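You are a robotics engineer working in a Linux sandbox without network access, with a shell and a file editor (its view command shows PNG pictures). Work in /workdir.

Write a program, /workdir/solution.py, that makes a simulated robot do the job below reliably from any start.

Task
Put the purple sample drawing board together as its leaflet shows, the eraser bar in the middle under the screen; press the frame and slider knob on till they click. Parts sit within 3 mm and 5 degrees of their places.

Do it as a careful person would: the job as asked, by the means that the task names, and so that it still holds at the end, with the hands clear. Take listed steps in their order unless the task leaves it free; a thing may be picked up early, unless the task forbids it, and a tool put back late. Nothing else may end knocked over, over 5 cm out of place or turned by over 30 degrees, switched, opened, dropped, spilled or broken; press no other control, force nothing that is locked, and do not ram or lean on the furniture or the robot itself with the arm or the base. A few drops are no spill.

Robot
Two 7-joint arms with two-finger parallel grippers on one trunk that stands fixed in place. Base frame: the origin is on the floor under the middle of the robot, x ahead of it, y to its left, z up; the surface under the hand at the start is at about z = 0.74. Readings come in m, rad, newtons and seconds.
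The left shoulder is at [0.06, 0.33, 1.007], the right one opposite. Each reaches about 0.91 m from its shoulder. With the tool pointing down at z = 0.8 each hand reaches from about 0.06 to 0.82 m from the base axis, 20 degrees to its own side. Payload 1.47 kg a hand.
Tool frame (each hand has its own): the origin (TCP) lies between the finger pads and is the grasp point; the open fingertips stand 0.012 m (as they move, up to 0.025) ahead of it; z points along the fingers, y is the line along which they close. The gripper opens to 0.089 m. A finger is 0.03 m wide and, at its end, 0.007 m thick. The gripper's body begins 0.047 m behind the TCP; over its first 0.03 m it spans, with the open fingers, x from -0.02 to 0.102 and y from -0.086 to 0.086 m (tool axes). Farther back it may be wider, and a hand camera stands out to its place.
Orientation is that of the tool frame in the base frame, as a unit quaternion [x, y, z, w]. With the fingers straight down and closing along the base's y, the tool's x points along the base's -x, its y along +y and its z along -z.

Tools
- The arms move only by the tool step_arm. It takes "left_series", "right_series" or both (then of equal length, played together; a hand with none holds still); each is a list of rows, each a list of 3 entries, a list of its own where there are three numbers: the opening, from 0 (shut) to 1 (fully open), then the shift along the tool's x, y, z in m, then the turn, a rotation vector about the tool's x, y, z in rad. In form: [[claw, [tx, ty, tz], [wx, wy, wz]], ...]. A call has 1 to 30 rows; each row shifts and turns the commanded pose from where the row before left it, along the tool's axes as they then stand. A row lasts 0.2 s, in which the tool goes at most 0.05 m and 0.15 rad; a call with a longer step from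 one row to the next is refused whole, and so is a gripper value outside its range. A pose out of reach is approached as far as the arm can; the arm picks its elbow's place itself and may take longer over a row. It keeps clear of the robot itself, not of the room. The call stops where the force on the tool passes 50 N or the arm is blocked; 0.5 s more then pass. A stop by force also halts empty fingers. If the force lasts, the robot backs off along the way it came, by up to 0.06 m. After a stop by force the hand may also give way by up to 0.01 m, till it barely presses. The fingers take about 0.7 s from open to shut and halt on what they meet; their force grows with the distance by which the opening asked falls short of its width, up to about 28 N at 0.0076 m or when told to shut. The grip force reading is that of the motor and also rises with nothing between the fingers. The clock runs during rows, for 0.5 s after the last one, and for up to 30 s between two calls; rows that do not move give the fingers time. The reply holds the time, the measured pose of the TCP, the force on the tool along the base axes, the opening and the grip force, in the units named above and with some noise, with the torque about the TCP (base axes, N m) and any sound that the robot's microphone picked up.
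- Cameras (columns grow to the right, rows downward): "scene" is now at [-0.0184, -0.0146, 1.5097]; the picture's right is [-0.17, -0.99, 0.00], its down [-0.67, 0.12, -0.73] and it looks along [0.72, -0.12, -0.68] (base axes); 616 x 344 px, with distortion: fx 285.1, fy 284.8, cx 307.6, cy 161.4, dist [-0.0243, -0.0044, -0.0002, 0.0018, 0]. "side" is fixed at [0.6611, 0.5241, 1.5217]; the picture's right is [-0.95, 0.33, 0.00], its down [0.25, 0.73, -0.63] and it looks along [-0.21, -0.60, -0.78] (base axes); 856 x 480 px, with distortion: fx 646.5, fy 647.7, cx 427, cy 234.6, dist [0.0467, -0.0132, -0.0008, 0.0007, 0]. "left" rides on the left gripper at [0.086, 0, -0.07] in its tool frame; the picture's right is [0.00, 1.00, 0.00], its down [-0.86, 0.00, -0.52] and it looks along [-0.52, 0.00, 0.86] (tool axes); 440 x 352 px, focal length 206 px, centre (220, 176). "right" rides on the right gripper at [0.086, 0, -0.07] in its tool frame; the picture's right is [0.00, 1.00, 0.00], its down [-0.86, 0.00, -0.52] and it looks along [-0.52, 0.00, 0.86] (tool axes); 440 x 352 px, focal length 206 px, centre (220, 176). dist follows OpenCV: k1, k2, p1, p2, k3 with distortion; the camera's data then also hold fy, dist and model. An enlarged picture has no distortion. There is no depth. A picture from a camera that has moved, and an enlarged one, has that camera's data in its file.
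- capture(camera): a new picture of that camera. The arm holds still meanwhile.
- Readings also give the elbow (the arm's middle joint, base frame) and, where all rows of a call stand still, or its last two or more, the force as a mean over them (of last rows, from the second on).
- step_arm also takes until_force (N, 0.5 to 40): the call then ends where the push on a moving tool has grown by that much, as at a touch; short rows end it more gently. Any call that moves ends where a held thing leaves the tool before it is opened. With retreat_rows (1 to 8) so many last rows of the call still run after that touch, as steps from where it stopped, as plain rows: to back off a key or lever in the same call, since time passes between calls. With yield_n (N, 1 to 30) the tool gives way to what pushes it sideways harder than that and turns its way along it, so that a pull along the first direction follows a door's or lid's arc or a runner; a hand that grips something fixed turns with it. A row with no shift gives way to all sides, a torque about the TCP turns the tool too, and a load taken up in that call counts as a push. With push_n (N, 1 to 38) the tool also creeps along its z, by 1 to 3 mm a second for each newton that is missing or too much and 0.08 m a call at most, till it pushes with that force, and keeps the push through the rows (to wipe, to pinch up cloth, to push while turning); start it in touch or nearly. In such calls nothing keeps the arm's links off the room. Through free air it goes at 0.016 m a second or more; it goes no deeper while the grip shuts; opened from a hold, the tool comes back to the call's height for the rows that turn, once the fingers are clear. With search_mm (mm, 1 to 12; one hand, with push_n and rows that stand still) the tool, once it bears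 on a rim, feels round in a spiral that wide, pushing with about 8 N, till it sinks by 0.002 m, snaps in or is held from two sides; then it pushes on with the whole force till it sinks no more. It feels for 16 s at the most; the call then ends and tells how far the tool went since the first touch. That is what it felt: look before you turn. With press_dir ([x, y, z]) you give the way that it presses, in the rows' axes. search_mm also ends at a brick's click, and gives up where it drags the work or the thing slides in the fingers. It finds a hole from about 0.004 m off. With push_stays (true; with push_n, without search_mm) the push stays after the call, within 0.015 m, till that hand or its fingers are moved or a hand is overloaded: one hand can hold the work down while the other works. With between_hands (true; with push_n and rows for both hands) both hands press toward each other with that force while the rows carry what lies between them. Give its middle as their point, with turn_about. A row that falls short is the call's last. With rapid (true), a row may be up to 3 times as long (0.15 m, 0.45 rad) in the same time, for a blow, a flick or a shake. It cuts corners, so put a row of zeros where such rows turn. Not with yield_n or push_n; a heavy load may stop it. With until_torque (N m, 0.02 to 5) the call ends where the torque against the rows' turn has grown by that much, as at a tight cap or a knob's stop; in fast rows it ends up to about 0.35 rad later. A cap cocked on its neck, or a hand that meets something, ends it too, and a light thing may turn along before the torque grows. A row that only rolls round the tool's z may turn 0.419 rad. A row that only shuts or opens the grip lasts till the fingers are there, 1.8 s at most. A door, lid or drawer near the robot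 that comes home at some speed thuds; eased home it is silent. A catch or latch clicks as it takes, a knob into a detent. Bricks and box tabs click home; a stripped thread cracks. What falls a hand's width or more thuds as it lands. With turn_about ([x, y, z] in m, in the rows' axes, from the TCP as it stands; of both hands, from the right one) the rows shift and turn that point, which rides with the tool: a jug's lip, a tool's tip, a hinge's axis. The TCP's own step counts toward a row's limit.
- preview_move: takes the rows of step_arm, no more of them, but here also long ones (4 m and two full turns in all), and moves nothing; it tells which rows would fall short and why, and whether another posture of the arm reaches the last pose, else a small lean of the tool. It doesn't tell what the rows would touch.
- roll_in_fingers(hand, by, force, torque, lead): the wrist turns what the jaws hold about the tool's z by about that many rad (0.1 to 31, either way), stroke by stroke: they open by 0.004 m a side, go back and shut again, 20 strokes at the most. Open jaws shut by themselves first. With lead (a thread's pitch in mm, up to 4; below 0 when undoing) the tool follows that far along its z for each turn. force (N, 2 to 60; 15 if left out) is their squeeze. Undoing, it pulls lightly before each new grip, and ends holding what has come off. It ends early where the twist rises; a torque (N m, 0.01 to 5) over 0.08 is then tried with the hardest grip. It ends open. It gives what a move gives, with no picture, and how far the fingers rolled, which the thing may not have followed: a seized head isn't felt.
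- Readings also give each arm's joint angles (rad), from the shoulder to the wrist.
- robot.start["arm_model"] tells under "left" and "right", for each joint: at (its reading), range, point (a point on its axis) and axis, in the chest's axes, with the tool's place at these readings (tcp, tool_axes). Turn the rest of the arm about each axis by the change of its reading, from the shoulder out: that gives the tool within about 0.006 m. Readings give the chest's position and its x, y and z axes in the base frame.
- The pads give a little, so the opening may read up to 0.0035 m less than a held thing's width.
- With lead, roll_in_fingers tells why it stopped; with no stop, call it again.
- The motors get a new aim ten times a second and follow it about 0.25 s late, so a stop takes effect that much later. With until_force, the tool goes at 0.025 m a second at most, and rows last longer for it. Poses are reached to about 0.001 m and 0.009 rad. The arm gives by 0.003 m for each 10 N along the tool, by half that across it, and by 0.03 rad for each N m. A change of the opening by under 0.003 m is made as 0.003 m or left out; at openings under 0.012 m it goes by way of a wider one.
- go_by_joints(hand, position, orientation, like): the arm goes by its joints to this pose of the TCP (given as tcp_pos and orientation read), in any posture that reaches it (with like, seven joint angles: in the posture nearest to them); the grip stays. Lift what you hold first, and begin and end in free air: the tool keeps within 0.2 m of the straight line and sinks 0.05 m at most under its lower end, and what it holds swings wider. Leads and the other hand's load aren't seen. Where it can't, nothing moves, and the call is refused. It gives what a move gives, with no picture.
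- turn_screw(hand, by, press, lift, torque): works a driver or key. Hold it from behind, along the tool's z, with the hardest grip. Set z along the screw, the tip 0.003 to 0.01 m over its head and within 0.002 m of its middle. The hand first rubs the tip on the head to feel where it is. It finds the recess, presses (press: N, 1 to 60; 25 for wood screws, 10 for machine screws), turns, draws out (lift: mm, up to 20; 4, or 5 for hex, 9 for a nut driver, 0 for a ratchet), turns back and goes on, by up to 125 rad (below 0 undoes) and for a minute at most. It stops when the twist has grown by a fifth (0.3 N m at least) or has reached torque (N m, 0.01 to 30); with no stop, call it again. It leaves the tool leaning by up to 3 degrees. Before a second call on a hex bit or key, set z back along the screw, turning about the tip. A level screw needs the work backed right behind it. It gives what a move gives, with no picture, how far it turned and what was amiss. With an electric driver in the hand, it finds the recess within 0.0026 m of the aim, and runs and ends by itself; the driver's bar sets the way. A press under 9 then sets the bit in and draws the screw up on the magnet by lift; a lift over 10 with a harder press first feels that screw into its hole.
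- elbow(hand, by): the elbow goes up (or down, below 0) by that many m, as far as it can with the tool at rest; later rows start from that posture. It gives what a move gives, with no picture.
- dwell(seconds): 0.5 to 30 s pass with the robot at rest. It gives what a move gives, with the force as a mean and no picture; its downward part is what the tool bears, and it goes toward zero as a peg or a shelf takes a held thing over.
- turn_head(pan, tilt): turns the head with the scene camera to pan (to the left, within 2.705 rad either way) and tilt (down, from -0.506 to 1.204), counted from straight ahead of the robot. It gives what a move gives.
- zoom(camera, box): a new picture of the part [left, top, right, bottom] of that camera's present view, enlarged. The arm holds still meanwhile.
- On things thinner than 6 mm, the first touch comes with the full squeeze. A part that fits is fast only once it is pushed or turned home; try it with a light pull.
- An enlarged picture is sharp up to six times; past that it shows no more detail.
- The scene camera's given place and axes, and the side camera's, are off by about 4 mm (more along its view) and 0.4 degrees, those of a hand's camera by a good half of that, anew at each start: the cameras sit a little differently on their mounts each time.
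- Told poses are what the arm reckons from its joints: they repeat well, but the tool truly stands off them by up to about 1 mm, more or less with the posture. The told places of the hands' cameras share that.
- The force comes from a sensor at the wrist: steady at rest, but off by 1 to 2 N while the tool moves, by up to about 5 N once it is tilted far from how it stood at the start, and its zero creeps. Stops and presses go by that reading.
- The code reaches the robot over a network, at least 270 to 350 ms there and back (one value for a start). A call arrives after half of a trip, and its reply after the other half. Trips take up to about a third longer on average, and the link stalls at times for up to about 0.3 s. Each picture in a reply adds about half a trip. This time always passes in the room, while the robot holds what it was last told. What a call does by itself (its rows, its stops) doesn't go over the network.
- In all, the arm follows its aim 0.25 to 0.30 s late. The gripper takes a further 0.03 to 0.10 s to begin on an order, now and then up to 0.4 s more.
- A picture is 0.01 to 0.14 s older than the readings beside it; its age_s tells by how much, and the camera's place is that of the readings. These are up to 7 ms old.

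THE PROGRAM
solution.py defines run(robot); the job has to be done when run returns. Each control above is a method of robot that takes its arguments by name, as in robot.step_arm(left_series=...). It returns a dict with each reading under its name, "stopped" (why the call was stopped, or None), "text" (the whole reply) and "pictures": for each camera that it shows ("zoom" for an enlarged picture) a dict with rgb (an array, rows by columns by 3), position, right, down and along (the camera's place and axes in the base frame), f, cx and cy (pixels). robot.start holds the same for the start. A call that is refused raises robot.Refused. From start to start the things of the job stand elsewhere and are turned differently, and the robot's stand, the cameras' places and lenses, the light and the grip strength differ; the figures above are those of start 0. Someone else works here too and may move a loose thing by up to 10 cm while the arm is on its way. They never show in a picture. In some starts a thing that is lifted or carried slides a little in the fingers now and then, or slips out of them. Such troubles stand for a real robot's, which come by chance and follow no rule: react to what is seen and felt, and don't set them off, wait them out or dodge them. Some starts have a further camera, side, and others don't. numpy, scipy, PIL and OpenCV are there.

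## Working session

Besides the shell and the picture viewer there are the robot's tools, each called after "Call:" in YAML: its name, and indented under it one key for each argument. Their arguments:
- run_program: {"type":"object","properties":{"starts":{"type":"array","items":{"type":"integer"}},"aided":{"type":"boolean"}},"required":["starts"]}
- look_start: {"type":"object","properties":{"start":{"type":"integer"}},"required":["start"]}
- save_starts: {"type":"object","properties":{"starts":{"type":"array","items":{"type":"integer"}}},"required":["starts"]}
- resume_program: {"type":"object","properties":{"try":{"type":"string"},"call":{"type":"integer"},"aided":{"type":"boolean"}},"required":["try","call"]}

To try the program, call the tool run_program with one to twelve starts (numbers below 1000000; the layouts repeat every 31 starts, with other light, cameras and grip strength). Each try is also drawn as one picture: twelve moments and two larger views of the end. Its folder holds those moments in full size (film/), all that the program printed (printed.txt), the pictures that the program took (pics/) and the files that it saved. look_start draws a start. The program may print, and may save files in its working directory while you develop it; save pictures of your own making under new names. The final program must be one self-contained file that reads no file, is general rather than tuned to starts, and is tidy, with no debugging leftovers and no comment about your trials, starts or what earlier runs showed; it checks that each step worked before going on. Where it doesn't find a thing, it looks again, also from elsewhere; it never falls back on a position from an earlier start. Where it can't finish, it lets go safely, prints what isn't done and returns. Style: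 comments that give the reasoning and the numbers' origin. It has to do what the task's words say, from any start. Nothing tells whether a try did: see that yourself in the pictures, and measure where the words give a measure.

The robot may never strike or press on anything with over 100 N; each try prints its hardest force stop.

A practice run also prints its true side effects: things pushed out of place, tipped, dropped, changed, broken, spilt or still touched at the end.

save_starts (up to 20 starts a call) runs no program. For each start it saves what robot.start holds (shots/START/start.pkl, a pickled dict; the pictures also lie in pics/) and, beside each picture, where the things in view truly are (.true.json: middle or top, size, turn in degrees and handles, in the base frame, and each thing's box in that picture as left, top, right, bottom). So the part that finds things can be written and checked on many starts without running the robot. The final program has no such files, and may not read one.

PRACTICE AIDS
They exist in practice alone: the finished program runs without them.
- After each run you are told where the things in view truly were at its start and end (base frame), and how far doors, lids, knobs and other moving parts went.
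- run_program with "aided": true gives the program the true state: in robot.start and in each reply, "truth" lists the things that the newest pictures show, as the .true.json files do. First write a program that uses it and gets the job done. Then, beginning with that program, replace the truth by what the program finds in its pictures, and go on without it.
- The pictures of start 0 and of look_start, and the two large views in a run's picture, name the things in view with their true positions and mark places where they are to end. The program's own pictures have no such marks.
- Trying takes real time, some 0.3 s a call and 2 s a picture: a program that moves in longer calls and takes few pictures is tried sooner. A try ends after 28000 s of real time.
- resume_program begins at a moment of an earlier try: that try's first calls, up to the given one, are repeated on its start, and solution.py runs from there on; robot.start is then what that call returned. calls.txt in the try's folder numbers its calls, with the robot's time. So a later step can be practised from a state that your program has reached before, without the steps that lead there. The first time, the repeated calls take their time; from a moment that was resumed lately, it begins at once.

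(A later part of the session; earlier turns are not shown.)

```bash
cd /workdir && cat src/a_geom.py src/b_parts.py src/c_vision.py
```

```text
"""Puts the sample drawing board together in the order of its leaflet.

The head camera finds the things by colour and shape. A hand camera then measures each part by
fitting a model's edges to its pictures: on the table, in the fingers over its place, and once
more when it sits. A step that goes wrong is begun again from a new survey of the table.
"""

import collections
import itertools

import cv2
import numpy as np
from scipy.spatial import ConvexHull
from scipy.spatial.transform import Rotation

MM = 1e-3
DEG = np.pi / 180
UP = np.array([0.0, 0.0, 1.0])
TABLE = 0.74  # height of the table top, from the robot's description


class Trouble(Exception):
    """Something was not as expected, so the step has to be begun again."""


# ---------------------------------------------------------------------------------------------
# Poses (4 x 4 matrices)
# ---------------------------------------------------------------------------------------------

def turn(vector):
    return cv2.Rodrigues(np.asarray(vector, float))[0]


def turn_vector(R):
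    return Rotation.from_matrix(R[:3, :3]).as_rotvec()


def pose(position=(0, 0, 0), R=None, yaw=0.0):
    T = np.eye(4)
    T[:3, :3] = turn(UP * yaw) if R is None else R
    T[:3, 3] = position
    return T


def inverse(T):
    return pose(-T[:3, :3].T @ T[:3, 3], T[:3, :3].T)


def carry(T, points):
    return np.asarray(points, float) @ T[:3, :3].T + T[:3, 3]


def shifted(T, shift):
    return pose(T[:3, 3] + shift, T[:3, :3])


def nudged(T, step):
    """T shifted by step[:3] and turned by step[3:] about its own origin, both in the outer axes."""
    return pose(T[:3, 3] + step[:3], turn(step[3:]) @ T[:3, :3])


def offset(T, reference):
    """The step that nudges reference into T."""
    return np.r_[T[:3, 3] - reference[:3, 3], turn_vector(T[:3, :3] @ reference[:3, :3].T)]


def yaw_of(T):
    return np.arctan2(T[..., 1, 0], T[..., 0, 0])


def tilt_of(T):
    return np.arccos(np.clip(T[2, 2], -1, 1))


def wrap(angle):
    return (angle + np.pi) % (2 * np.pi) - np.pi


def length(vectors):
    return np.linalg.norm(vectors, axis=-1)


def spread(across, up, tilt, yaw):
    """How unsure a pose is: one standard deviation in mm and degrees, as a step for nudged."""
    return np.array([across * MM, across * MM, up * MM, tilt * DEG, tilt * DEG, yaw * DEG])


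# ---------------------------------------------------------------------------------------------
# The things. All figures are in mm and were measured in close-up pictures from several sides.
# ---------------------------------------------------------------------------------------------

def rectangle(x0, x1, y0, y1):
    return np.array([(x0, y0), (x1, y0), (x1, y1), (x0, y1)], float)


def circle(radius, centre=(0, 0), corners=32, phase=0.0):
    a = phase + np.arange(corners) * 2 * np.pi / corners
    return np.column_stack([np.cos(a), np.sin(a)]) * radius + centre


def triangle(inradius, centre=(0, 0)):
    return circle(2 * inradius, centre, 3, np.pi / 2)


def at_height(outline, z):
    return np.column_stack([outline, np.full(len(outline), z)])


def prism(outline, z0, z1):
    return np.vstack([at_height(outline, z0), at_height(outline, z1)])


def lathe(profile, centre=(0, 0)):
    return np.vstack([at_height(circle(r, centre), z) for r, z in profile])


def rounded(radius, z0, z1, fillet):
    """The profile of a cylinder whose upper edge is rounded."""
    return [(radius, z0)] + [(radius - fillet * (1 - np.cos(a)), z1 - fillet * (1 - np.sin(a)))
                             for a in np.linspace(0, np.pi / 2, 5)]


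def loop(outline, z):
    points = at_height(outline, z)
    return np.stack([points, np.roll(points, -1, 0)], 1)


def faces_of(solid):
    """Rows (n, d) of a convex solid: inside it n . p + d < 0 for all of them."""
    return np.unique(ConvexHull(solid).equations.round(7), axis=0)


class Part:
    """A thing as a few convex solids, with what the cameras need to know about it.

    tinted: the solids that show its colour. posts: others whose rim can be seen. marks: sharp or
    printed edges on its top. turns: how many turns about z leave it looking the same.
    """

    def __init__(self, name, colour, solids, tinted=None, posts=(), marks=(), turns=1):
        self.name, self.colour, self.turns = name, colour, turns
        self.solids = [s * MM for s in solids]
        self.tinted = [s * MM for s in tinted or solids]
        self.posts = [s * MM for s in posts]
        self.marks = np.concatenate([np.zeros((0, 2, 3)), *marks]) * MM
        self.faces = [faces_of(s) for s in self.solids]
        self.patch, self.corners = np.vstack(self.tinted), np.vstack(self.solids)
        low, high = self.corners.min(0), self.corners.max(0)
        self.hull_points = np.vstack([self.corners, *(np.linspace(s, s.mean(0), 4).reshape(-1, 3) for s in self.solids)])
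        self.middle = (low + high) / 2
        self.radius = length(self.corners - self.middle).max()

    def twins(self, T):
        return np.array([T @ pose(yaw=2 * np.pi * k / self.turns) for k in range(self.turns)])

    def resting(self, T, height):
        return shifted(T, UP * (height - carry(T, self.corners)[:, 2].min()))


ROUND = 24  # turns of a round thing: every 15 degrees is as good as any angle

# The case: x runs from the stamps' pockets to the stylus slot, y toward the TRY ME sticker.
CASE_TOP = 20
CASE_RIM = np.array([(121.3, 5.8), (116.7, 38.4), (115, 44.6), (112.1, 50.8), (108.4, 56.2),
                     (99.5, 65.1), (95.3, 69.1), (91.4, 71), (87.6, 71.9)])
CASE_RIM = np.vstack([CASE_RIM * signs for signs in ((1, 1), (-1, 1), (1, -1), (-1, -1))])
CASE_BODY = np.vstack([prism(CASE_RIM, 0, 17.9), at_height(CASE_RIM * (0.995, 0.991), 19.4),
                       at_height(CASE_RIM * (0.983, 0.971), CASE_TOP)])
OPENING = np.array([(52.9, -57.9), (52.9, -21.4), (59.4, -21.4), (59.4, 37.4), (14.9, 37.4),
                    (14.9, 52.9)])
OPENING = np.vstack([OPENING, OPENING[::-1] * (-1, 1)])
POCKETS = [triangle(8.9, (-96, 33)), rectangle(-107.4, -84.6, -12.4, 10.4),
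           circle(12.4, (-96, -36)), rectangle(89.1, 102.9, -48.9, 46.9)]
PEG_HOLES = [circle(4.75, (x, y), 8, np.pi / 8) for x in (-67, 67) for y in (-30, 46)]
HOLLOWS = ([(OPENING, 12), (rectangle(-14.9, 14.9, 30, 52.9), 9.2),
            (rectangle(-52.9, 52.9, -57.9, 31.9), 5.2)] + [*zip(POCKETS, (13, 13, 13, 14.5))])
CASE = Part("case", "purple", [CASE_BODY],
            marks=[loop(o, CASE_TOP) for o in [OPENING] + POCKETS + PEG_HOLES]
            + [loop(rectangle(-20.1, 20.1, 56.9, 68.1), 20.2)])

STRIPE = rectangle(-3.85, 3.85, -18.85, 34.95)
ERASER_TOP = np.array([(12.9, -44.5), (12.9, -39), (6, -39), (6, 39), (12.9, 39), (12.9, 44.5)])
ERASER_TOP = np.vstack([ERASER_TOP, ERASER_TOP[::-1] * (-1, 1)])
ERASER_PEG = [lathe([(5.3, 5.6), (5.3, 16)], (0, -39)),
              lathe([(3.5, 16), (3.5, 23), (2.5, 24)], (0, -39))]
ERASER = Part("eraser bar", "black",
              [prism(rectangle(-6, 6, -44.5, 44.5), 0, 5.6),
               prism(rectangle(-12.9, 12.9, 39, 44.5), 0, 5.6),
               prism(rectangle(-12.9, 12.9, -44.5, -39), 0, 5.6), *ERASER_PEG],
              [at_height(STRIPE, 5.7)], ERASER_PEG, [loop(ERASER_TOP, 5.6)])

FACE = rectangle(-56.68, 56.68, -26.63, 26.63)
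SCREEN = Part("screen", "white", [prism(rectangle(-59, 59, -29, 29), 0, 7)],
              [at_height(FACE, 7.3)], marks=[loop(rectangle(-59, 59, -29, 29), 7)], turns=2)


def stamp(name, colour, shape, turns):
    """A black printing face, a coloured base and a round handle."""
    coloured = [prism(shape, 1.8, 9), lathe(rounded(6.2, 9, 22, 1.3))]
    return Part(name, colour, [prism(shape, 0, 9), coloured[1]], coloured,
                marks=[loop(shape, 9)], turns=turns)


STAMPS = [stamp("triangle stamp", "blue", triangle(7.45), 3),
          stamp("square stamp", "yellow", rectangle(-10, 10, -10, 10), 4),
          stamp("round stamp", "red", circle(11), ROUND)]

FRAME_WALL = np.vstack([lathe(rounded(7, 8, 16, 1.8), (x, 40)) for x in (-69, 69)]
                       + [prism(rectangle(-76, 76, 25, 40), 8, 14.2),
                          at_height(rectangle(-74.2, 74.2, 25, 40), 16)])
FRAME_END = np.vstack([prism(rectangle(55, 76, -30, 30), 8, 14.2),
                       at_height(rectangle(55, 74.2, -30, 30), 16)])
FRAME_PLATE = [s * (k, k, 1) for s in (FRAME_WALL, FRAME_END) for k in (1, -1)]
FRAME = Part("frame", "green",
             FRAME_PLATE + [lathe([(3.5, 0), (3.5, 8)], (x, y)) for x in (-67, 67) for y in (-38, 38)],
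             FRAME_PLATE, marks=[loop(rectangle(-55, 55, -25, 25), 16)], turns=2)

KNOB = Part("knob", "orange",
            [lathe([(9.8, 0), (10.55, 0.8), (10.55, 10.8), (10.27, 12.45), (9.42, 13.9), (8.68, 14.6),
                    (7.5, 14.8)])],
            marks=[loop(circle(7.48), 14.8), loop(circle(6.95), 14.6)], turns=ROUND)

# The stylus lies along x with its origin on its axis and its tip at -x.
STYLUS = Part("stylus", "pink",
              [lathe([(4.5, 46), (5.5, 45), (5.5, -31.6), (2, -43), (1, -46)])[:, [2, 0, 1]]])

PARTS = [ERASER, SCREEN, *STAMPS, FRAME, KNOB, STYLUS]  # in the leaflet's order


# ---------------------------------------------------------------------------------------------
# Pictures
# ---------------------------------------------------------------------------------------------

# Hue (degrees), saturation and brightness, once the picture is divided by the table's grey.
# Each range lies round the colour as measured and ends short of its neighbour's.
COLOURS = {"red": ((-12, 9), (0.4, 1), (0.3, 9)), "orange": ((11, 27), (0.58, 1), (0.45, 9)),
           "yellow": ((37, 60), (0.5, 1), (0.4, 9)), "green": ((66, 115), (0.35, 1), (0.3, 9)),
           "blue": ((205, 238), (0.33, 1), (0.3, 9)), "purple": ((250, 288), (0.27, 1), (0.1, 9)),
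           "pink": ((315, 345), (0.42, 1), (0.3, 9)), "wood": ((17, 42), (0.17, 0.58), (0.3, 9)),
           "black": ((0, 360), (0, 0.45), (0, 0.52)), "white": ((0, 360), (0, 0.2), (1.2, 9))}


def lights(colour):
    """Black and white are told by brightness alone, of which an arm's shadow takes up to a third."""
    return (1, 0.85, 0.7) if colour in ("black", "white") else (1,)


def disc(radius):
    return cv2.getStructuringElement(cv2.MORPH_ELLIPSE, (2 * int(radius) + 1,) * 2)


def grown(image, radius):
    return cv2.dilate(image.view(np.uint8) if image.dtype == bool else image, disc(radius))


class View:
    """An undistorted picture, divided by the table's grey, and the camera's pose."""

    def __init__(self, rgb, camera, f, centre):
        self.rgb, self.camera, self.f, self.centre = rgb, camera, f, centre
        self.size = np.array(rgb.shape[1::-1])
        self.hsv = cv2.cvtColor(rgb, cv2.COLOR_RGB2HSV)
        self.sway = 0.25 * MM  # by this much a hand camera's told place errs from posture to posture
        self.in_front = []  # (pose, faces) of solids that may hide something, such as fingers
        self.untinted = 0.1  # the worth of an outline at which the part's colour does not end

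    @staticmethod
    def of(picture, grey=1.0, mount=np.eye(4)):
        axes = np.column_stack([picture[k] for k in ("right", "down", "along")])
        camera = pose(picture["position"], Rotation.from_matrix(axes).as_matrix()) @ mount
        rgb = cv2.GaussianBlur((picture["rgb"] / grey).astype(np.float32), (0, 0), 0.7)
        return View(rgb, camera, picture["f"], np.array([picture["cx"], picture["cy"]]) - 0.5)

    def project(self, points, camera=None):
        p = carry(inverse(self.camera if camera is None else camera), points)
        return self.centre + self.f * p[..., :2] / np.maximum(p[..., 2:], MM)

    def ray(self, uv):
        return self.camera[:3, :3] @ np.r_[(uv - self.centre) / self.f, 1]

    def on_level(self, uv, z):
        ray = self.ray(uv)
        return self.camera[:3, 3] + ray * (z - self.camera[2, 3]) / ray[2]

    def pixels(self, size, point):
        """How many pixels something of this size spans at that point."""
        return self.f * size / length(point - self.camera[:3, 3])

    def shows(self, uv, margin=0):
        return ((uv >= margin) & (uv <= self.size - 1 - margin)).all(-1)

    def mask(self, colour, light=1.0):
        (h0, h1), (s0, s1), (v0, v1) = COLOURS[colour]
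        h, s, v = cv2.split(self.hsv)
        return ((h - h0) % 360 <= h1 - h0) & (s >= s0) & (s <= s1) & (v >= v0 * light) & (v <= v1 * light)

    def tint(self, colour):
        """A picture that falls by 1 or more where the colour ends."""
        h, s, v = cv2.split(self.hsv)
        if colour in ("white", "black"):
            return v * (4 if colour == "white" else -2)
        h0, h1 = COLOURS[colour][0]  # sides seen at a glancing angle keep their hue but look pale
        return np.clip(s / 0.3, 0, 1) * ((h - h0 + 4) % 360 <= h1 - h0 + 8)

    def cover(self, solids, T=np.eye(4)):
        mask = np.zeros(self.rgb.shape[:2], np.uint8)
        for solid in solids:
            uv = np.clip(self.project(carry(T, solid)), -2e4, 2e4)
            cv2.fillConvexPoly(mask, cv2.convexHull(np.round(uv * 16).astype(np.int32)), 1, shift=4)
        return mask.view(bool)


def sample(image, uv):
    uv = uv.astype(np.float32)
    return cv2.remap(image, uv[..., 0], uv[..., 1], cv2.INTER_LINEAR, borderMode=cv2.BORDER_REPLICATE)
```

```bash
cd /workdir && cat src/d_fit.py
```

```text
# ---------------------------------------------------------------------------------------------
# Finding a part roughly, by the shape of its colour
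# ---------------------------------------------------------------------------------------------

def blobs(view, colour, light):
    """The convex outlines of all spots of one colour. Specks are dropped, thin gaps closed."""
    mask = cv2.morphologyEx(view.mask(colour, light).view(np.uint8), cv2.MORPH_OPEN, np.ones((2, 2)))
    mask = cv2.morphologyEx(mask, cv2.MORPH_CLOSE, disc(1))
    contours = cv2.findContours(mask, cv2.RETR_LIST, cv2.CHAIN_APPROX_SIMPLE)[0]
    # Outer contours run the other way round than those of holes. They pass through the middles
    # of the rim's pixels, and the even-sized opening moves the spot by one pixel.
    pixel = rectangle(-1.5, -0.5, -1.5, -0.5)
    return [cv2.convexHull((c + pixel).reshape(-1, 2).astype(np.float32))[:, 0]
            for c in contours if cv2.contourArea(c, oriented=True) < -15]


def centroid(polygon):
    m = cv2.moments(polygon)
    return np.array([m["m10"], m["m01"]]) / m["m00"] if m["m00"] else polygon.mean(0)


def overlap(a, b):
    return cv2.intersectConvexConvex(a, b)[0]


def plausible(view, part, spot, point, light):
    """Whether the spot is about as large as the part would look at that point."""
    area = cv2.contourArea(spot)
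    shape = view.project(carry(pose(point), part.patch)).astype(np.float32)
    if not 0.35 < area / cv2.contourArea(cv2.convexHull(shape)) < 2:
        return False
    if part is not ERASER:
        return True
    around = np.zeros(view.rgb.shape[:2], np.uint8)  # shadows are black too, but lie on nothing white
    cv2.fillConvexPoly(around, np.int32(2 * spot - centroid(spot)), 1)
    return np.sum(view.mask("white", max(light, 0.85)) & around.view(bool)) > 0.15 * area


def blob_near(view, part, point, light=1):
    """The spot of the part's colour that best agrees with its lying at about this point."""
    around = circle(view.pixels(part.radius + 18 * MM, point), view.project(point)).astype(np.float32)
    spots = [spot for spot in blobs(view, part.colour, light)
             if overlap(spot, around) > 0.4 * cv2.contourArea(spot) and plausible(view, part, spot, point, light)]
    return max(spots, key=lambda spot: overlap(spot, around), default=None)


LEANING, FALLEN = (14,), (35, 65, 90, 112, 180)  # tilts that are tried, in degrees


def attitudes(part, tilts):
    """Turns of the part, 15 degrees apart about its own z, for each tilt in eight directions."""
    leans = [turn(np.array([np.cos(a), np.sin(a), 0]) * tilt * DEG)
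             for tilt in tilts for a in np.arange(8 if tilt % 180 else 1) * np.pi / 4]
    return [lean @ turn(UP * spin * DEG) for lean in leans for spin in range(0, 360 // part.turns, 15)]


def match_shape(part, views, spots, turns, floor):
    """Ranks the turns by how well the part's patch then covers one spot in each view.

    Returns (intersection over union, pose). Where the views leave the height open, the part is
    taken to rest at the height floor.
    """
    middles = [centroid(s) for s in spots]
    areas = [cv2.contourArea(s) for s in spots]
    start = views[0].on_level(middles[0], floor + part.middle[2])
    ranked = []
    for R in turns:
        T = part.resting(pose(start - R @ part.patch.mean(0), R), floor)
        weight, pull, agreement = 0.002 * np.outer(UP, UP), np.zeros(3), []
        for view, spot, middle, area in zip(views, spots, middles, areas):
            shape = cv2.convexHull(view.project(carry(T, part.patch)).astype(np.float32))[:, 0]
            error = middle - centroid(shape)
            common = overlap((shape + error).astype(np.float32), spot)
            agreement.append(common / (area + cv2.contourArea(shape) - common))
            ray = view.ray(middle)
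            across = np.eye(3) - np.outer(ray, ray) / (ray @ ray)
            depth = (start - view.camera[:3, 3]) @ view.camera[:3, 2]
            weight = weight + across
            pull += across @ view.camera[:3, :2] @ error * depth / view.f
        ranked.append((np.mean(agreement), shifted(T, np.linalg.solve(weight, pull))))
    return sorted(ranked, key=lambda r: -r[0])


# ---------------------------------------------------------------------------------------------
# Measuring a part exactly, by its edges
# ---------------------------------------------------------------------------------------------

FAINTEST_EDGE = 0.025  # change of colour per pixel, in table greys: about three times the grain
MOUNT_SPREAD = np.array([2.5 * MM, 2.5 * MM, 4 * MM] + [0.25 * DEG] * 3)  # from the robot's description


def behind(points, eye, T, faces, margin):
    """Which points a convex solid, at pose T and thicker by margin, hides from the eye."""
    local = inverse(T)
    start = carry(local, points) @ faces[:, :3].T + faces[:, 3] - margin
    change = carry(local, eye) @ faces[:, :3].T + faces[:, 3] - margin - start
    crossing = -start / np.where(np.abs(change) < 1e-12, 1e-12, change)
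    enters = np.where(change < 0, crossing, 0).max(1, initial=0)
    leaves = np.where(change >= 0, crossing, 1).min(1, initial=1)
    return enters < leaves


def rim(solid, T, view, camera):
    """The edges of a convex solid that bound it in the picture, as pairs of corners."""
    uv = view.project(carry(T, solid), camera).astype(np.float32)
    corners = solid[cv2.convexHull(uv, returnPoints=False)[:, 0]]
    return np.stack([corners, np.roll(corners, -1, 0)], 1)


def edge_points(part, T, view, camera, relief):
    """Points along the edges that the camera sees.

    Returns them in space and in the picture, their normals, and which bound the part's colour.
    """
    groups = [part.tinted, part.posts]
    pieces = [[rim(solid, T, view, camera) for solid in group] for group in groups] + [[part.marks]]
    kinds = np.concatenate([np.full(len(p), kind) for kind, group in enumerate(pieces) for p in group])
    ends = carry(T, np.concatenate(sum(pieces, [])))
    run = np.diff(view.project(ends, camera), axis=1)[:, 0]
    lengths = np.maximum(length(run), 1e-9)
    total = np.cumsum(lengths)
    along = np.arange(0, total[-1], max(4, total[-1] / 1200))
    k = np.searchsorted(total, along)
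    points = ends[k, 1] + ((total[k] - along) / lengths[k])[:, None] * (ends[k, 0] - ends[k, 1])
    uv = view.project(points, camera)
    normals = run[k][:, ::-1] * (1, -1) / lengths[k, None]

    seen = view.shows(uv, 5)
    # A solid's rim is no edge where the next solid of its group goes on beyond it.
    column, row = np.clip(np.round(uv + 2.5 * normals).astype(int), 0, view.size - 1).T
    for kind, group in enumerate(groups):
        seen &= ~((kinds[k] == kind) & view.cover(group, view.camera @ inverse(camera) @ T)[row, column])
    if part is CASE:  # its sides draw in toward the foot, so only their upper edge is sure
        seen &= points[:, 2] > TABLE + 17 * MM
    eye = camera[:3, 3]
    for solid_pose, faces, margin in ([(T, faces, -0.3 * MM) for faces in part.faces]
                                      + [(*solid, 1.5 * MM) for solid in view.in_front]):
        seen[seen] = ~behind(points[seen], eye, solid_pose, faces, margin)
    if relief is not None:
        seen &= ~relief.hides(points, eye)
    return points[seen], uv[seen], normals[seen], kinds[k][seen] == 0


def nearest_edges(view, uv, normals, radius, tint, tinted):
    """How far along each normal the likeliest edge lies, and whether there is one.

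    Where tinted, an edge at which the part's tint ends is preferred to shading and shadows.
    """
    steps = np.arange(-radius - 3, radius + 3.01, 0.5)
    places = uv[:, None] + steps[:, None] * normals[:, None]
    sideways = (normals[:, ::-1] * (1.5, -1.5))[:, None]
    profile = sum(sample(view.rgb, places + k * sideways) for k in (-1, 0, 1)) / 3
    slope = length(profile[:, 2:] - profile[:, :-2])
    inside = sample(tint, places)
    ends = np.clip(inside[:, :-10] - inside[:, 10:], 0, 1)
    before, here, after = slope[:, 3:-5], slope[:, 4:-4], slope[:, 5:-3]
    worth = np.where(tinted[:, None], np.maximum(ends, view.untinted), 1)
    strength = worth * here * ((here >= before) & (here > after))
    steps = steps[5:-5]
    # The square root keeps a strong neighbour from outdoing a fainter edge at the right place.
    best = np.arange(len(uv)), np.argmax(np.sqrt(strength) * np.exp(-(steps / radius) ** 2), 1)
    a, b, c = before[best], here[best], after[best]
    return steps[best[1]] + 0.25 * (a - c) / np.minimum(a - 2 * b + c, -1e-9), strength[best] > FAINTEST_EDGE


class Fit:
    """Moves a part's model from the pose guess until its edges lie on those in the views.

    unsure: the guess's standard deviations along axes. reach: how far off an edge may begin.
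    With calibrate, the camera's seat on the hand is fitted too. The result is the pose T, the
    corrections mount and sways (one for each view), and score: the share of the count visible
    edge points that found an edge.
    """

    def __init__(self, part, guess, views, unsure, reach, relief=None, axes=np.eye(3), calibrate=False):
        scale = np.r_[unsure, MOUNT_SPREAD * calibrate, np.repeat([view.sway for view in views], 3) * (len(views) > 1)]
        tints = [view.tint(part.colour) for view in views]
        widest = max(view.pixels(reach, guess[:3, 3]) for view in views)
        radii = np.geomspace(max(widest, 2.5), 2.5, 2 + int(np.log(max(widest / 2.5, 1)) / np.log(1.6)))
        state = np.zeros(len(scale))
        self.T, self.mount, self.sways = guess, np.eye(4), np.zeros((len(views), 3))
        for radius in [*radii, 2.5]:
            rows, self.count = [np.zeros((0, len(scale) + 2))], 0
            for i, view in enumerate(views):
                camera = shifted(view.camera @ self.mount, self.sways[i])
                points, uv, normals, tinted = edge_points(part, self.T, view, camera, relief)
                self.count += len(points)
                if not len(points):
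                    continue
                error, found = nearest_edges(view, uv, normals, radius, tints[i], tinted)
                # How far each point moves along its normal when it moves in space.
                p = carry(inverse(camera), points)
                g = np.column_stack([normals, -(normals * p[:, :2]).sum(1) / p[:, 2]]) * view.f / p[:, 2:]
                outer = g @ camera[:3, :3].T
                slope = np.zeros((len(points), len(scale)))
                slope[:, :12] = np.hstack([outer @ axes, np.cross(points - self.T[:3, 3], outer) @ axes,
                                           -g, -np.cross(p, g)])
                slope[:, 12 + 3 * i:15 + 3 * i] = -outer
                # In a wide search only the edges of the colour can't be taken for one another.
                trust = np.where(tinted | (part is CASE), 1, (2.5 / radius) ** 2)
                rows.append(np.column_stack([error, trust, slope * scale])[found])
            rows = np.vstack(rows)
            error, trust, J = rows[:, 0], rows[:, 1], rows[:, 2:]

            # Least squares in which far edges count ever less. Neighbouring points err alike, so
            # each is trusted to 1.5 px only, and less while the search is still wide.
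            step = np.zeros(len(scale))
            for tolerance in np.array([3, 3, 2, 1.5, 1, 1, 1, 1]) * max(radius / 5, 0.6):
                weight = trust / ((1 + ((error - J @ step) / tolerance) ** 2) * max(1.5, 0.4 * radius)) ** 2
                step = np.linalg.solve(J.T @ (J * weight[:, None]) + np.eye(len(scale)),
                                       J.T @ (weight * error) - state)
            state += step
            change = state * scale
            self.T = nudged(guess, np.r_[axes @ change[:3], axes @ change[3:6]])
            self.mount, self.sways = nudged(np.eye(4), change[6:12]), change[12:].reshape(-1, 3)
            self.score = np.sum(np.abs(error - J @ step) < 1.1) / max(self.count, 1)
```

```bash
cd /workdir && cat src/e_arm.py
```

```text
# ---------------------------------------------------------------------------------------------
# The arms
# ---------------------------------------------------------------------------------------------

FULLY_OPEN = 88.8 * MM
PAD = 15.5  # half a finger's width, in mm
EYE = np.array([0.086, 0, -0.07])  # the hand camera's place in the tool frame
GAZE = np.array([-0.515, 0, 0.857])  # and where it looks
CLEAR_GAZE = np.array([-0.375, 0, 0.927])  # 9 degrees farther from the fingers
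LONGEST_REACH = 0.638  # from shoulder to wrist, found with preview_move
TOUCH = 4  # N: twice the error of the force reading on the move
HARDEST_PRESS = 35  # N: push fits take 30 at most, and one more step stays under the stop at 50
GIVE = 0.15 * MM  # the arm's give for each N across the tool, from its description


def tip_reach(gap):
    """How far the fingertips stand ahead of the TCP. They swing on links of 55 mm."""
    return -0.03 + np.sqrt(0.055 ** 2 - (gap / 2 - 0.009) ** 2)


def gripper(gap, opening=None):
    """The hand as boxes (low corner, high corner), with the room it needs between gap and opening."""
    tip, inner, outer = tip_reach(gap) / MM, gap / 2 / MM, (opening or gap) / 2 / MM
    finger = [((-PAD, inner, tip - 40), (PAD, outer + 7, tip)),
              ((-8, outer + 7, tip - 45), (8, outer + 13, tip - 9)),
              ((-14, inner, tip - 60), (14, outer + 24, tip - 40)),
              ((-14, 0, tip - 100), (14, outer + 42, tip - 54))]
    mirrored = [((low[0], -high[1], low[2]), (high[0], -low[1], high[2])) for low, high in finger]
    body, camera = ((-24, -50, -100), (24, 50, -47)), ((24, -16, -100), (108, 16, -66))
    wrist = ((-56, -48, -200), (48, 48, -80))
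    return np.array(finger + mirrored + [body, camera, wrist]) * MM


def skin(boxes):
    """Points on the boxes' faces: 5 mm apart near the fingertips and ever wider behind them."""
    points = []
    for low, high in boxes:
        pitch = 5 * MM + 0.12 * (boxes[0, 1, 2] - high[2])
        grid = np.stack(np.meshgrid(*[np.linspace(a, b, 2 + int((b - a) / pitch)) for a, b in zip(low, high)]), -1)
        points.append(grid[((grid == low) | (grid == high)).any(-1)])
    return np.vstack(points)


def pointing_down(yaw, pitch=0.0):
    """The tool with its camera toward yaw, pitched so that the fingers point that way too."""
    return turn(UP * yaw) @ np.diag([1.0, -1, -1]) @ turn([0, pitch, 0])


def lean_and_yaw(R):
    """Splits the tool's turn into a lean (a level rotation vector) and the yaw of pointing_down."""
    axis = np.cross(-UP, R[:3, 2])
    lean = axis / max(length(axis), 1e-12) * np.arctan2(length(axis), -R[2, 2])
    return lean, yaw_of(turn(-lean) @ R[:3, :3])


class Link:
    """Calls the robot and keeps its newest readings."""

    def __init__(self, robot):
        self.robot, self.readings = robot, dict(robot.start)
        self.clicks = 0  # how many the microphone has picked up

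    def __call__(self, control, **arguments):
        try:
            reply = getattr(self.robot, control)(**arguments)
        except self.robot.Refused as refusal:
            raise Trouble(f"{control} was refused: {refusal}") from None
        self.readings.update(reply)
        self.clicks += any(sound in str(reply.get("heard")) for sound in ("snap", "click"))
        return reply


def table_grey(picture):
    """The colour that this camera gives the table: the median of the pale spots on it."""
    view = View.of(picture)
    grid = np.stack(np.meshgrid(np.arange(0.3, 0.8, 0.005), np.arange(-0.5, 0.5, 0.005), TABLE), -1)
    uv = view.project(grid.reshape(-1, 3))
    column, row = uv[view.shows(uv)].astype(int).T
    pale = (view.hsv[row, column, 1] < 0.3) & (view.hsv[row, column, 2] > 60)
    return np.median(view.rgb[row[pale], column[pale]], axis=0)


class Arm:
    def __init__(self, link, side):
        self.link, self.side = link, side
        self.sign = 1 if side == "left" else -1
        self.shoulder = np.array([0.06, 0.33 * self.sign, 1.007])
        self.aim = self.tool  # rows count from the commanded pose, so it is kept track of
        self.opening = FULLY_OPEN
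        self.grey = table_grey(link.readings["pictures"][side])
        self.mount = None  # the correction of the camera's seat, once it has been measured
        self.parked = False

    def reading(self, name):
        return self.link.readings[f"{self.side}_{name}"]

    @property
    def tool(self):
        return pose(self.reading("tcp_pos"), Rotation.from_quat(self.reading("orientation")).as_matrix())

    @property
    def gap(self):
        return float(np.clip(self.reading("finger_gap"), 0, FULLY_OPEN))

    # -- what it can reach

    def heading(self, point):
        return np.arctan2(point[..., 1] - self.shoulder[1], point[..., 0] - self.shoulder[0])

    def twist(self, yaw, point):
        """About the last joint's angle from the middle of its range: the camera then faces outward."""
        return wrap(yaw - self.heading(point) + 0.2 * self.sign)

    def strain(self, tools):
        """A cost for each tool pose: 0 if it is easy, infinite if it is out of reach."""
        z = tools[..., :3, 2]
        back = self.shoulder - (tools[..., :3, 3] - 0.247 * z)  # the flange is 247 mm behind the TCP
        inward = back - z * (back * z).sum(-1, keepdims=True)
        span = length(back - 0.076 * inward / length(inward)[..., None])  # and the wrist 76 mm beside it
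        spare = np.minimum(LONGEST_REACH - span, span - 0.19)
        twist = np.abs(self.twist(yaw_of(tools[..., :3, [1, 0]]) + np.pi / 2, tools[..., :3, 3]))
        cost = (np.maximum(0.04 - spare, 0) / 0.025) ** 2 + (np.maximum(twist - 60 * DEG, 0) / (70 * DEG)) ** 2
        return np.where((spare > 0.007) & (twist < 152 * DEG) & (z[..., 2] < -0.4), cost, np.inf)

    @property
    def contorted(self):
        """Left to itself the arm may roll its upper arm round. In such a posture the hand truly
        stands up to 7 mm off its told pose, and the first joint soon meets its limit."""
        return abs(self.reading("joint angles")[2]) > 0.75

    def ready_for(self, goal):
        """The pose in free air from which the arm reaches straight out toward the goal."""
        heading = self.heading(goal[:3, 3])
        return pose(self.shoulder + turn(UP * heading) @ (0.5, 0, -0.06), pointing_down(heading))

    def viewpoint(self, point, swing, distance):
        """The tool pose whose camera looks at the point, swung round it, leaning in or out as needed."""
        heading = self.heading(point)
        level_axis = np.array([np.sin(heading), -np.cos(heading), 0])
        leans = np.arange(-20, 51, 10)
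        turns = [turn(level_axis * lean * DEG) @ pointing_down(heading + swing) for lean in leans]
        tools = np.array([pose(point - R @ (EYE + CLEAR_GAZE * distance), R) for R in turns])
        cost = self.strain(tools) + 0.03 * np.abs(leans - 10)
        if not np.isfinite(cost.min()):
            raise Trouble(f"the {self.side} hand can't look there")
        return tools[np.argmin(cost)]

    # -- moving

    def route(self, start, goal, stride=0.04):
        """Poses along the straight line, one a row, that keep the last joint within its range."""
        (lean0, yaw0), (lean1, yaw1) = lean_and_yaw(start), lean_and_yaw(goal)
        p0, p1 = start[:3, 3], goal[:3, 3]
        swing = self.twist(yaw1, p1) - self.twist(yaw0, p0) + self.heading(p1) - self.heading(p0)
        if abs(wrap(yaw1 - yaw0)) < 20 * DEG:
            swing = wrap(yaw1 - yaw0)
        elif abs(self.twist(yaw0, p0)) > 2.3:  # near the end of the range only the joint tells which end
            joint = self.sign * self.reading("joint angles")[6]
            swing -= 2 * np.pi * np.round((joint - self.twist(yaw0, p0)) / (2 * np.pi))
        rows = int(np.ceil(max(length(p1 - p0) / stride, (abs(swing) + length(lean1 - lean0)) / 0.14, 1e-9)))
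        shares = np.arange(1, rows + 1) / rows
        if rows > 3:  # half steps at both ends, for a gentle start and stop
            shares = np.r_[np.arange(rows) + 0.5, rows] / rows
        return [pose(p0 + s * (p1 - p0), turn(lean0 + s * (lean1 - lean0)) @ pointing_down(yaw0 + s * swing))
                for s in shares]

    def rows(self, poses):
        steps = [inverse(a) @ b for a, b in zip([self.aim] + poses, poses)]
        return [[self.opening / FULLY_OPEN, s[:3, 3].tolist(), turn_vector(s).tolist()] for s in steps]

    def play(self, poses, **options):
        """Runs through the poses. Returns the last reply, which tells if a force ended the move."""
        self.parked = False
        for first in range(0, len(poses), 30):
            batch = poses[first:first + 30]
            reply = self.link("step_arm", **{f"{self.side}_series": self.rows(batch)}, **options)
            self.aim = self.tool if reply["stopped"] or "push_n" in options else batch[-1]
            if reply["stopped"]:
                break
        if reply["stopped"] and ("left the tool" in reply["stopped"] or not options):
            raise Trouble(reply["stopped"])
        return reply

    def swing_to(self, goal):
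        """Goes through free air by the joints, into the posture with the elbow straight up."""
        point = goal[:3, 3]
        like = [-self.sign * self.heading(point), 0.2, 0, 1.9, 0, 1.1, self.sign * self.twist(yaw_of(goal), point)]
        try:
            reply = self.link("go_by_joints", hand=self.side, position=point.tolist(), like=np.array(like).tolist(),
                              orientation=Rotation.from_matrix(goal[:3, :3]).as_quat().tolist())
        except Trouble:  # refused, so the posture has to do as it is
            return self.go(goal, within=0.01)
        self.aim, self.parked = self.tool, False
        if reply["stopped"]:
            raise Trouble(reply["stopped"])

    def go(self, goal, within=1.5 * MM):
        """Goes straight to the goal, then takes up what the readings say is still missing."""
        for _ in range(4):
            self.play(self.route(self.aim, goal))
            error = offset(goal, self.tool)
            miss = max(length(error[:3]), 0.06 * length(error[3:]))  # a turn counts as at a part's end
            if miss < within:
                return
            self.aim = self.tool
        self.aim = goal if miss < 3 * MM else self.tool
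        if miss >= 3 * MM:
            raise Trouble(f"the {self.side} arm fell short by {miss / MM:.0f} mm")

    def settle(self, goal, points):
        """Corrects the tool until these points of its frame are straight over their goals.

        The joints move in steps that are worth about 0.5 mm, so it takes some luck and patience.
        """
        for tolerance in np.linspace(0.25, 0.5, 7) * MM:
            error = carry(self.tool, points) - carry(goal, points)
            note("      settle", np.r_[offset(self.tool, goal)[:3] / MM, offset(self.tool, goal)[3:] / DEG], round(abs(error[:, :2]).max() / MM, 2))
            if abs(error[:, :2]).max() < tolerance and abs(error[:, 2]).max() < 1.2 * MM:
                return
            self.play([nudged(self.aim, 0.7 * offset(goal, self.tool))])

    def rise(self, distance):
        self.play(self.route(self.aim, shifted(self.aim, UP * distance), stride=0.015))

    def lower(self, distance, force=TOUCH, gently=6 * MM):
        """Goes down until it meets the force, the last stretch at 7 mm/s. Returns whether it did."""
        before = self.reading("contact_force")[2]
        fast = max(distance - gently, 0)
        depths = np.r_[np.linspace(0, fast, 1 + int(np.ceil(fast / (5 * MM))))[1:],
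                       np.linspace(fast, distance, 2 + int((distance - fast) / (1.4 * MM)))[1:]]
        reply = self.play([shifted(self.aim, -UP * d) for d in depths], until_force=force)
        return bool(reply["stopped"]) or self.reading("contact_force")[2] - before > 0.75 * force

    def press(self, distance):
        """Goes down to a touch and presses ever harder until there is a click, or it is too hard.

        Under a push the arm gives way outward by about half of what it gives upward, and would
        shove the work along. So the aim goes inward as it goes down, and yields to what is left.
        """
        clicks, unloaded = self.link.clicks, np.array(self.reading("contact_force"))
        if not self.lower(distance, gently=distance):
            raise Trouble("the fingertips met nothing to press")
        touch = self.aim
        inward = -turn(UP * self.heading(touch[:3, 3]))[:, 0]
        for _ in range(14):
            force = self.reading("contact_force") - unloaded
            if self.link.clicks > clicks or force[2] > HARDEST_PRESS:
                break
            self.play([shifted(self.aim, 3 * MM * (0.47 * inward - UP) + GIVE * force * (1, 1, 0))])
        self.play(self.route(self.aim, shifted(touch, UP * 2 * MM), stride=0.01))

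    def open_to(self, opening):
        self.opening = float(np.clip(opening, 0, FULLY_OPEN))
        self.play([self.aim])

    # -- seeing

    def look(self, point, size):
        """An enlarged picture that spans at least size round the point.

        The place that is told with a picture differs by about 1 mm from what the tool's reading
        implies. The moves go by that reading, so the camera's place is taken from it, too.
        """
        self.link("dwell", seconds=0.5)  # the arm creeps by up to 0.7 mm after a long move
        tool = self.tool
        axes = np.column_stack([(0, 1, 0), np.cross(GAZE, (0, 1, 0)), GAZE])
        x, y, z = (carry(inverse(tool), point) - EYE) @ axes
        frame = np.array([220, 176])  # half the picture, whose focal length is 206 px
        half = frame * np.clip(206 * size / 2 / z / frame[1], 1 / 6, 1)
        middle = np.clip(frame + 206 * np.array([x, y]) / z, half, 2 * frame - half)
        reply = self.link("zoom", camera=self.side, box=np.r_[middle - half, middle + half].tolist())
        picture = {**reply["pictures"]["zoom"], "position": carry(tool, EYE)}
        view = View.of(picture, self.grey, np.eye(4) if self.mount is None else self.mount)
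        view.in_front = [(tool, np.block([[np.eye(3), -high[:, None]], [-np.eye(3), low[:, None]]]))
                         for low, high in gripper(self.gap)[:8]]
        return view
```

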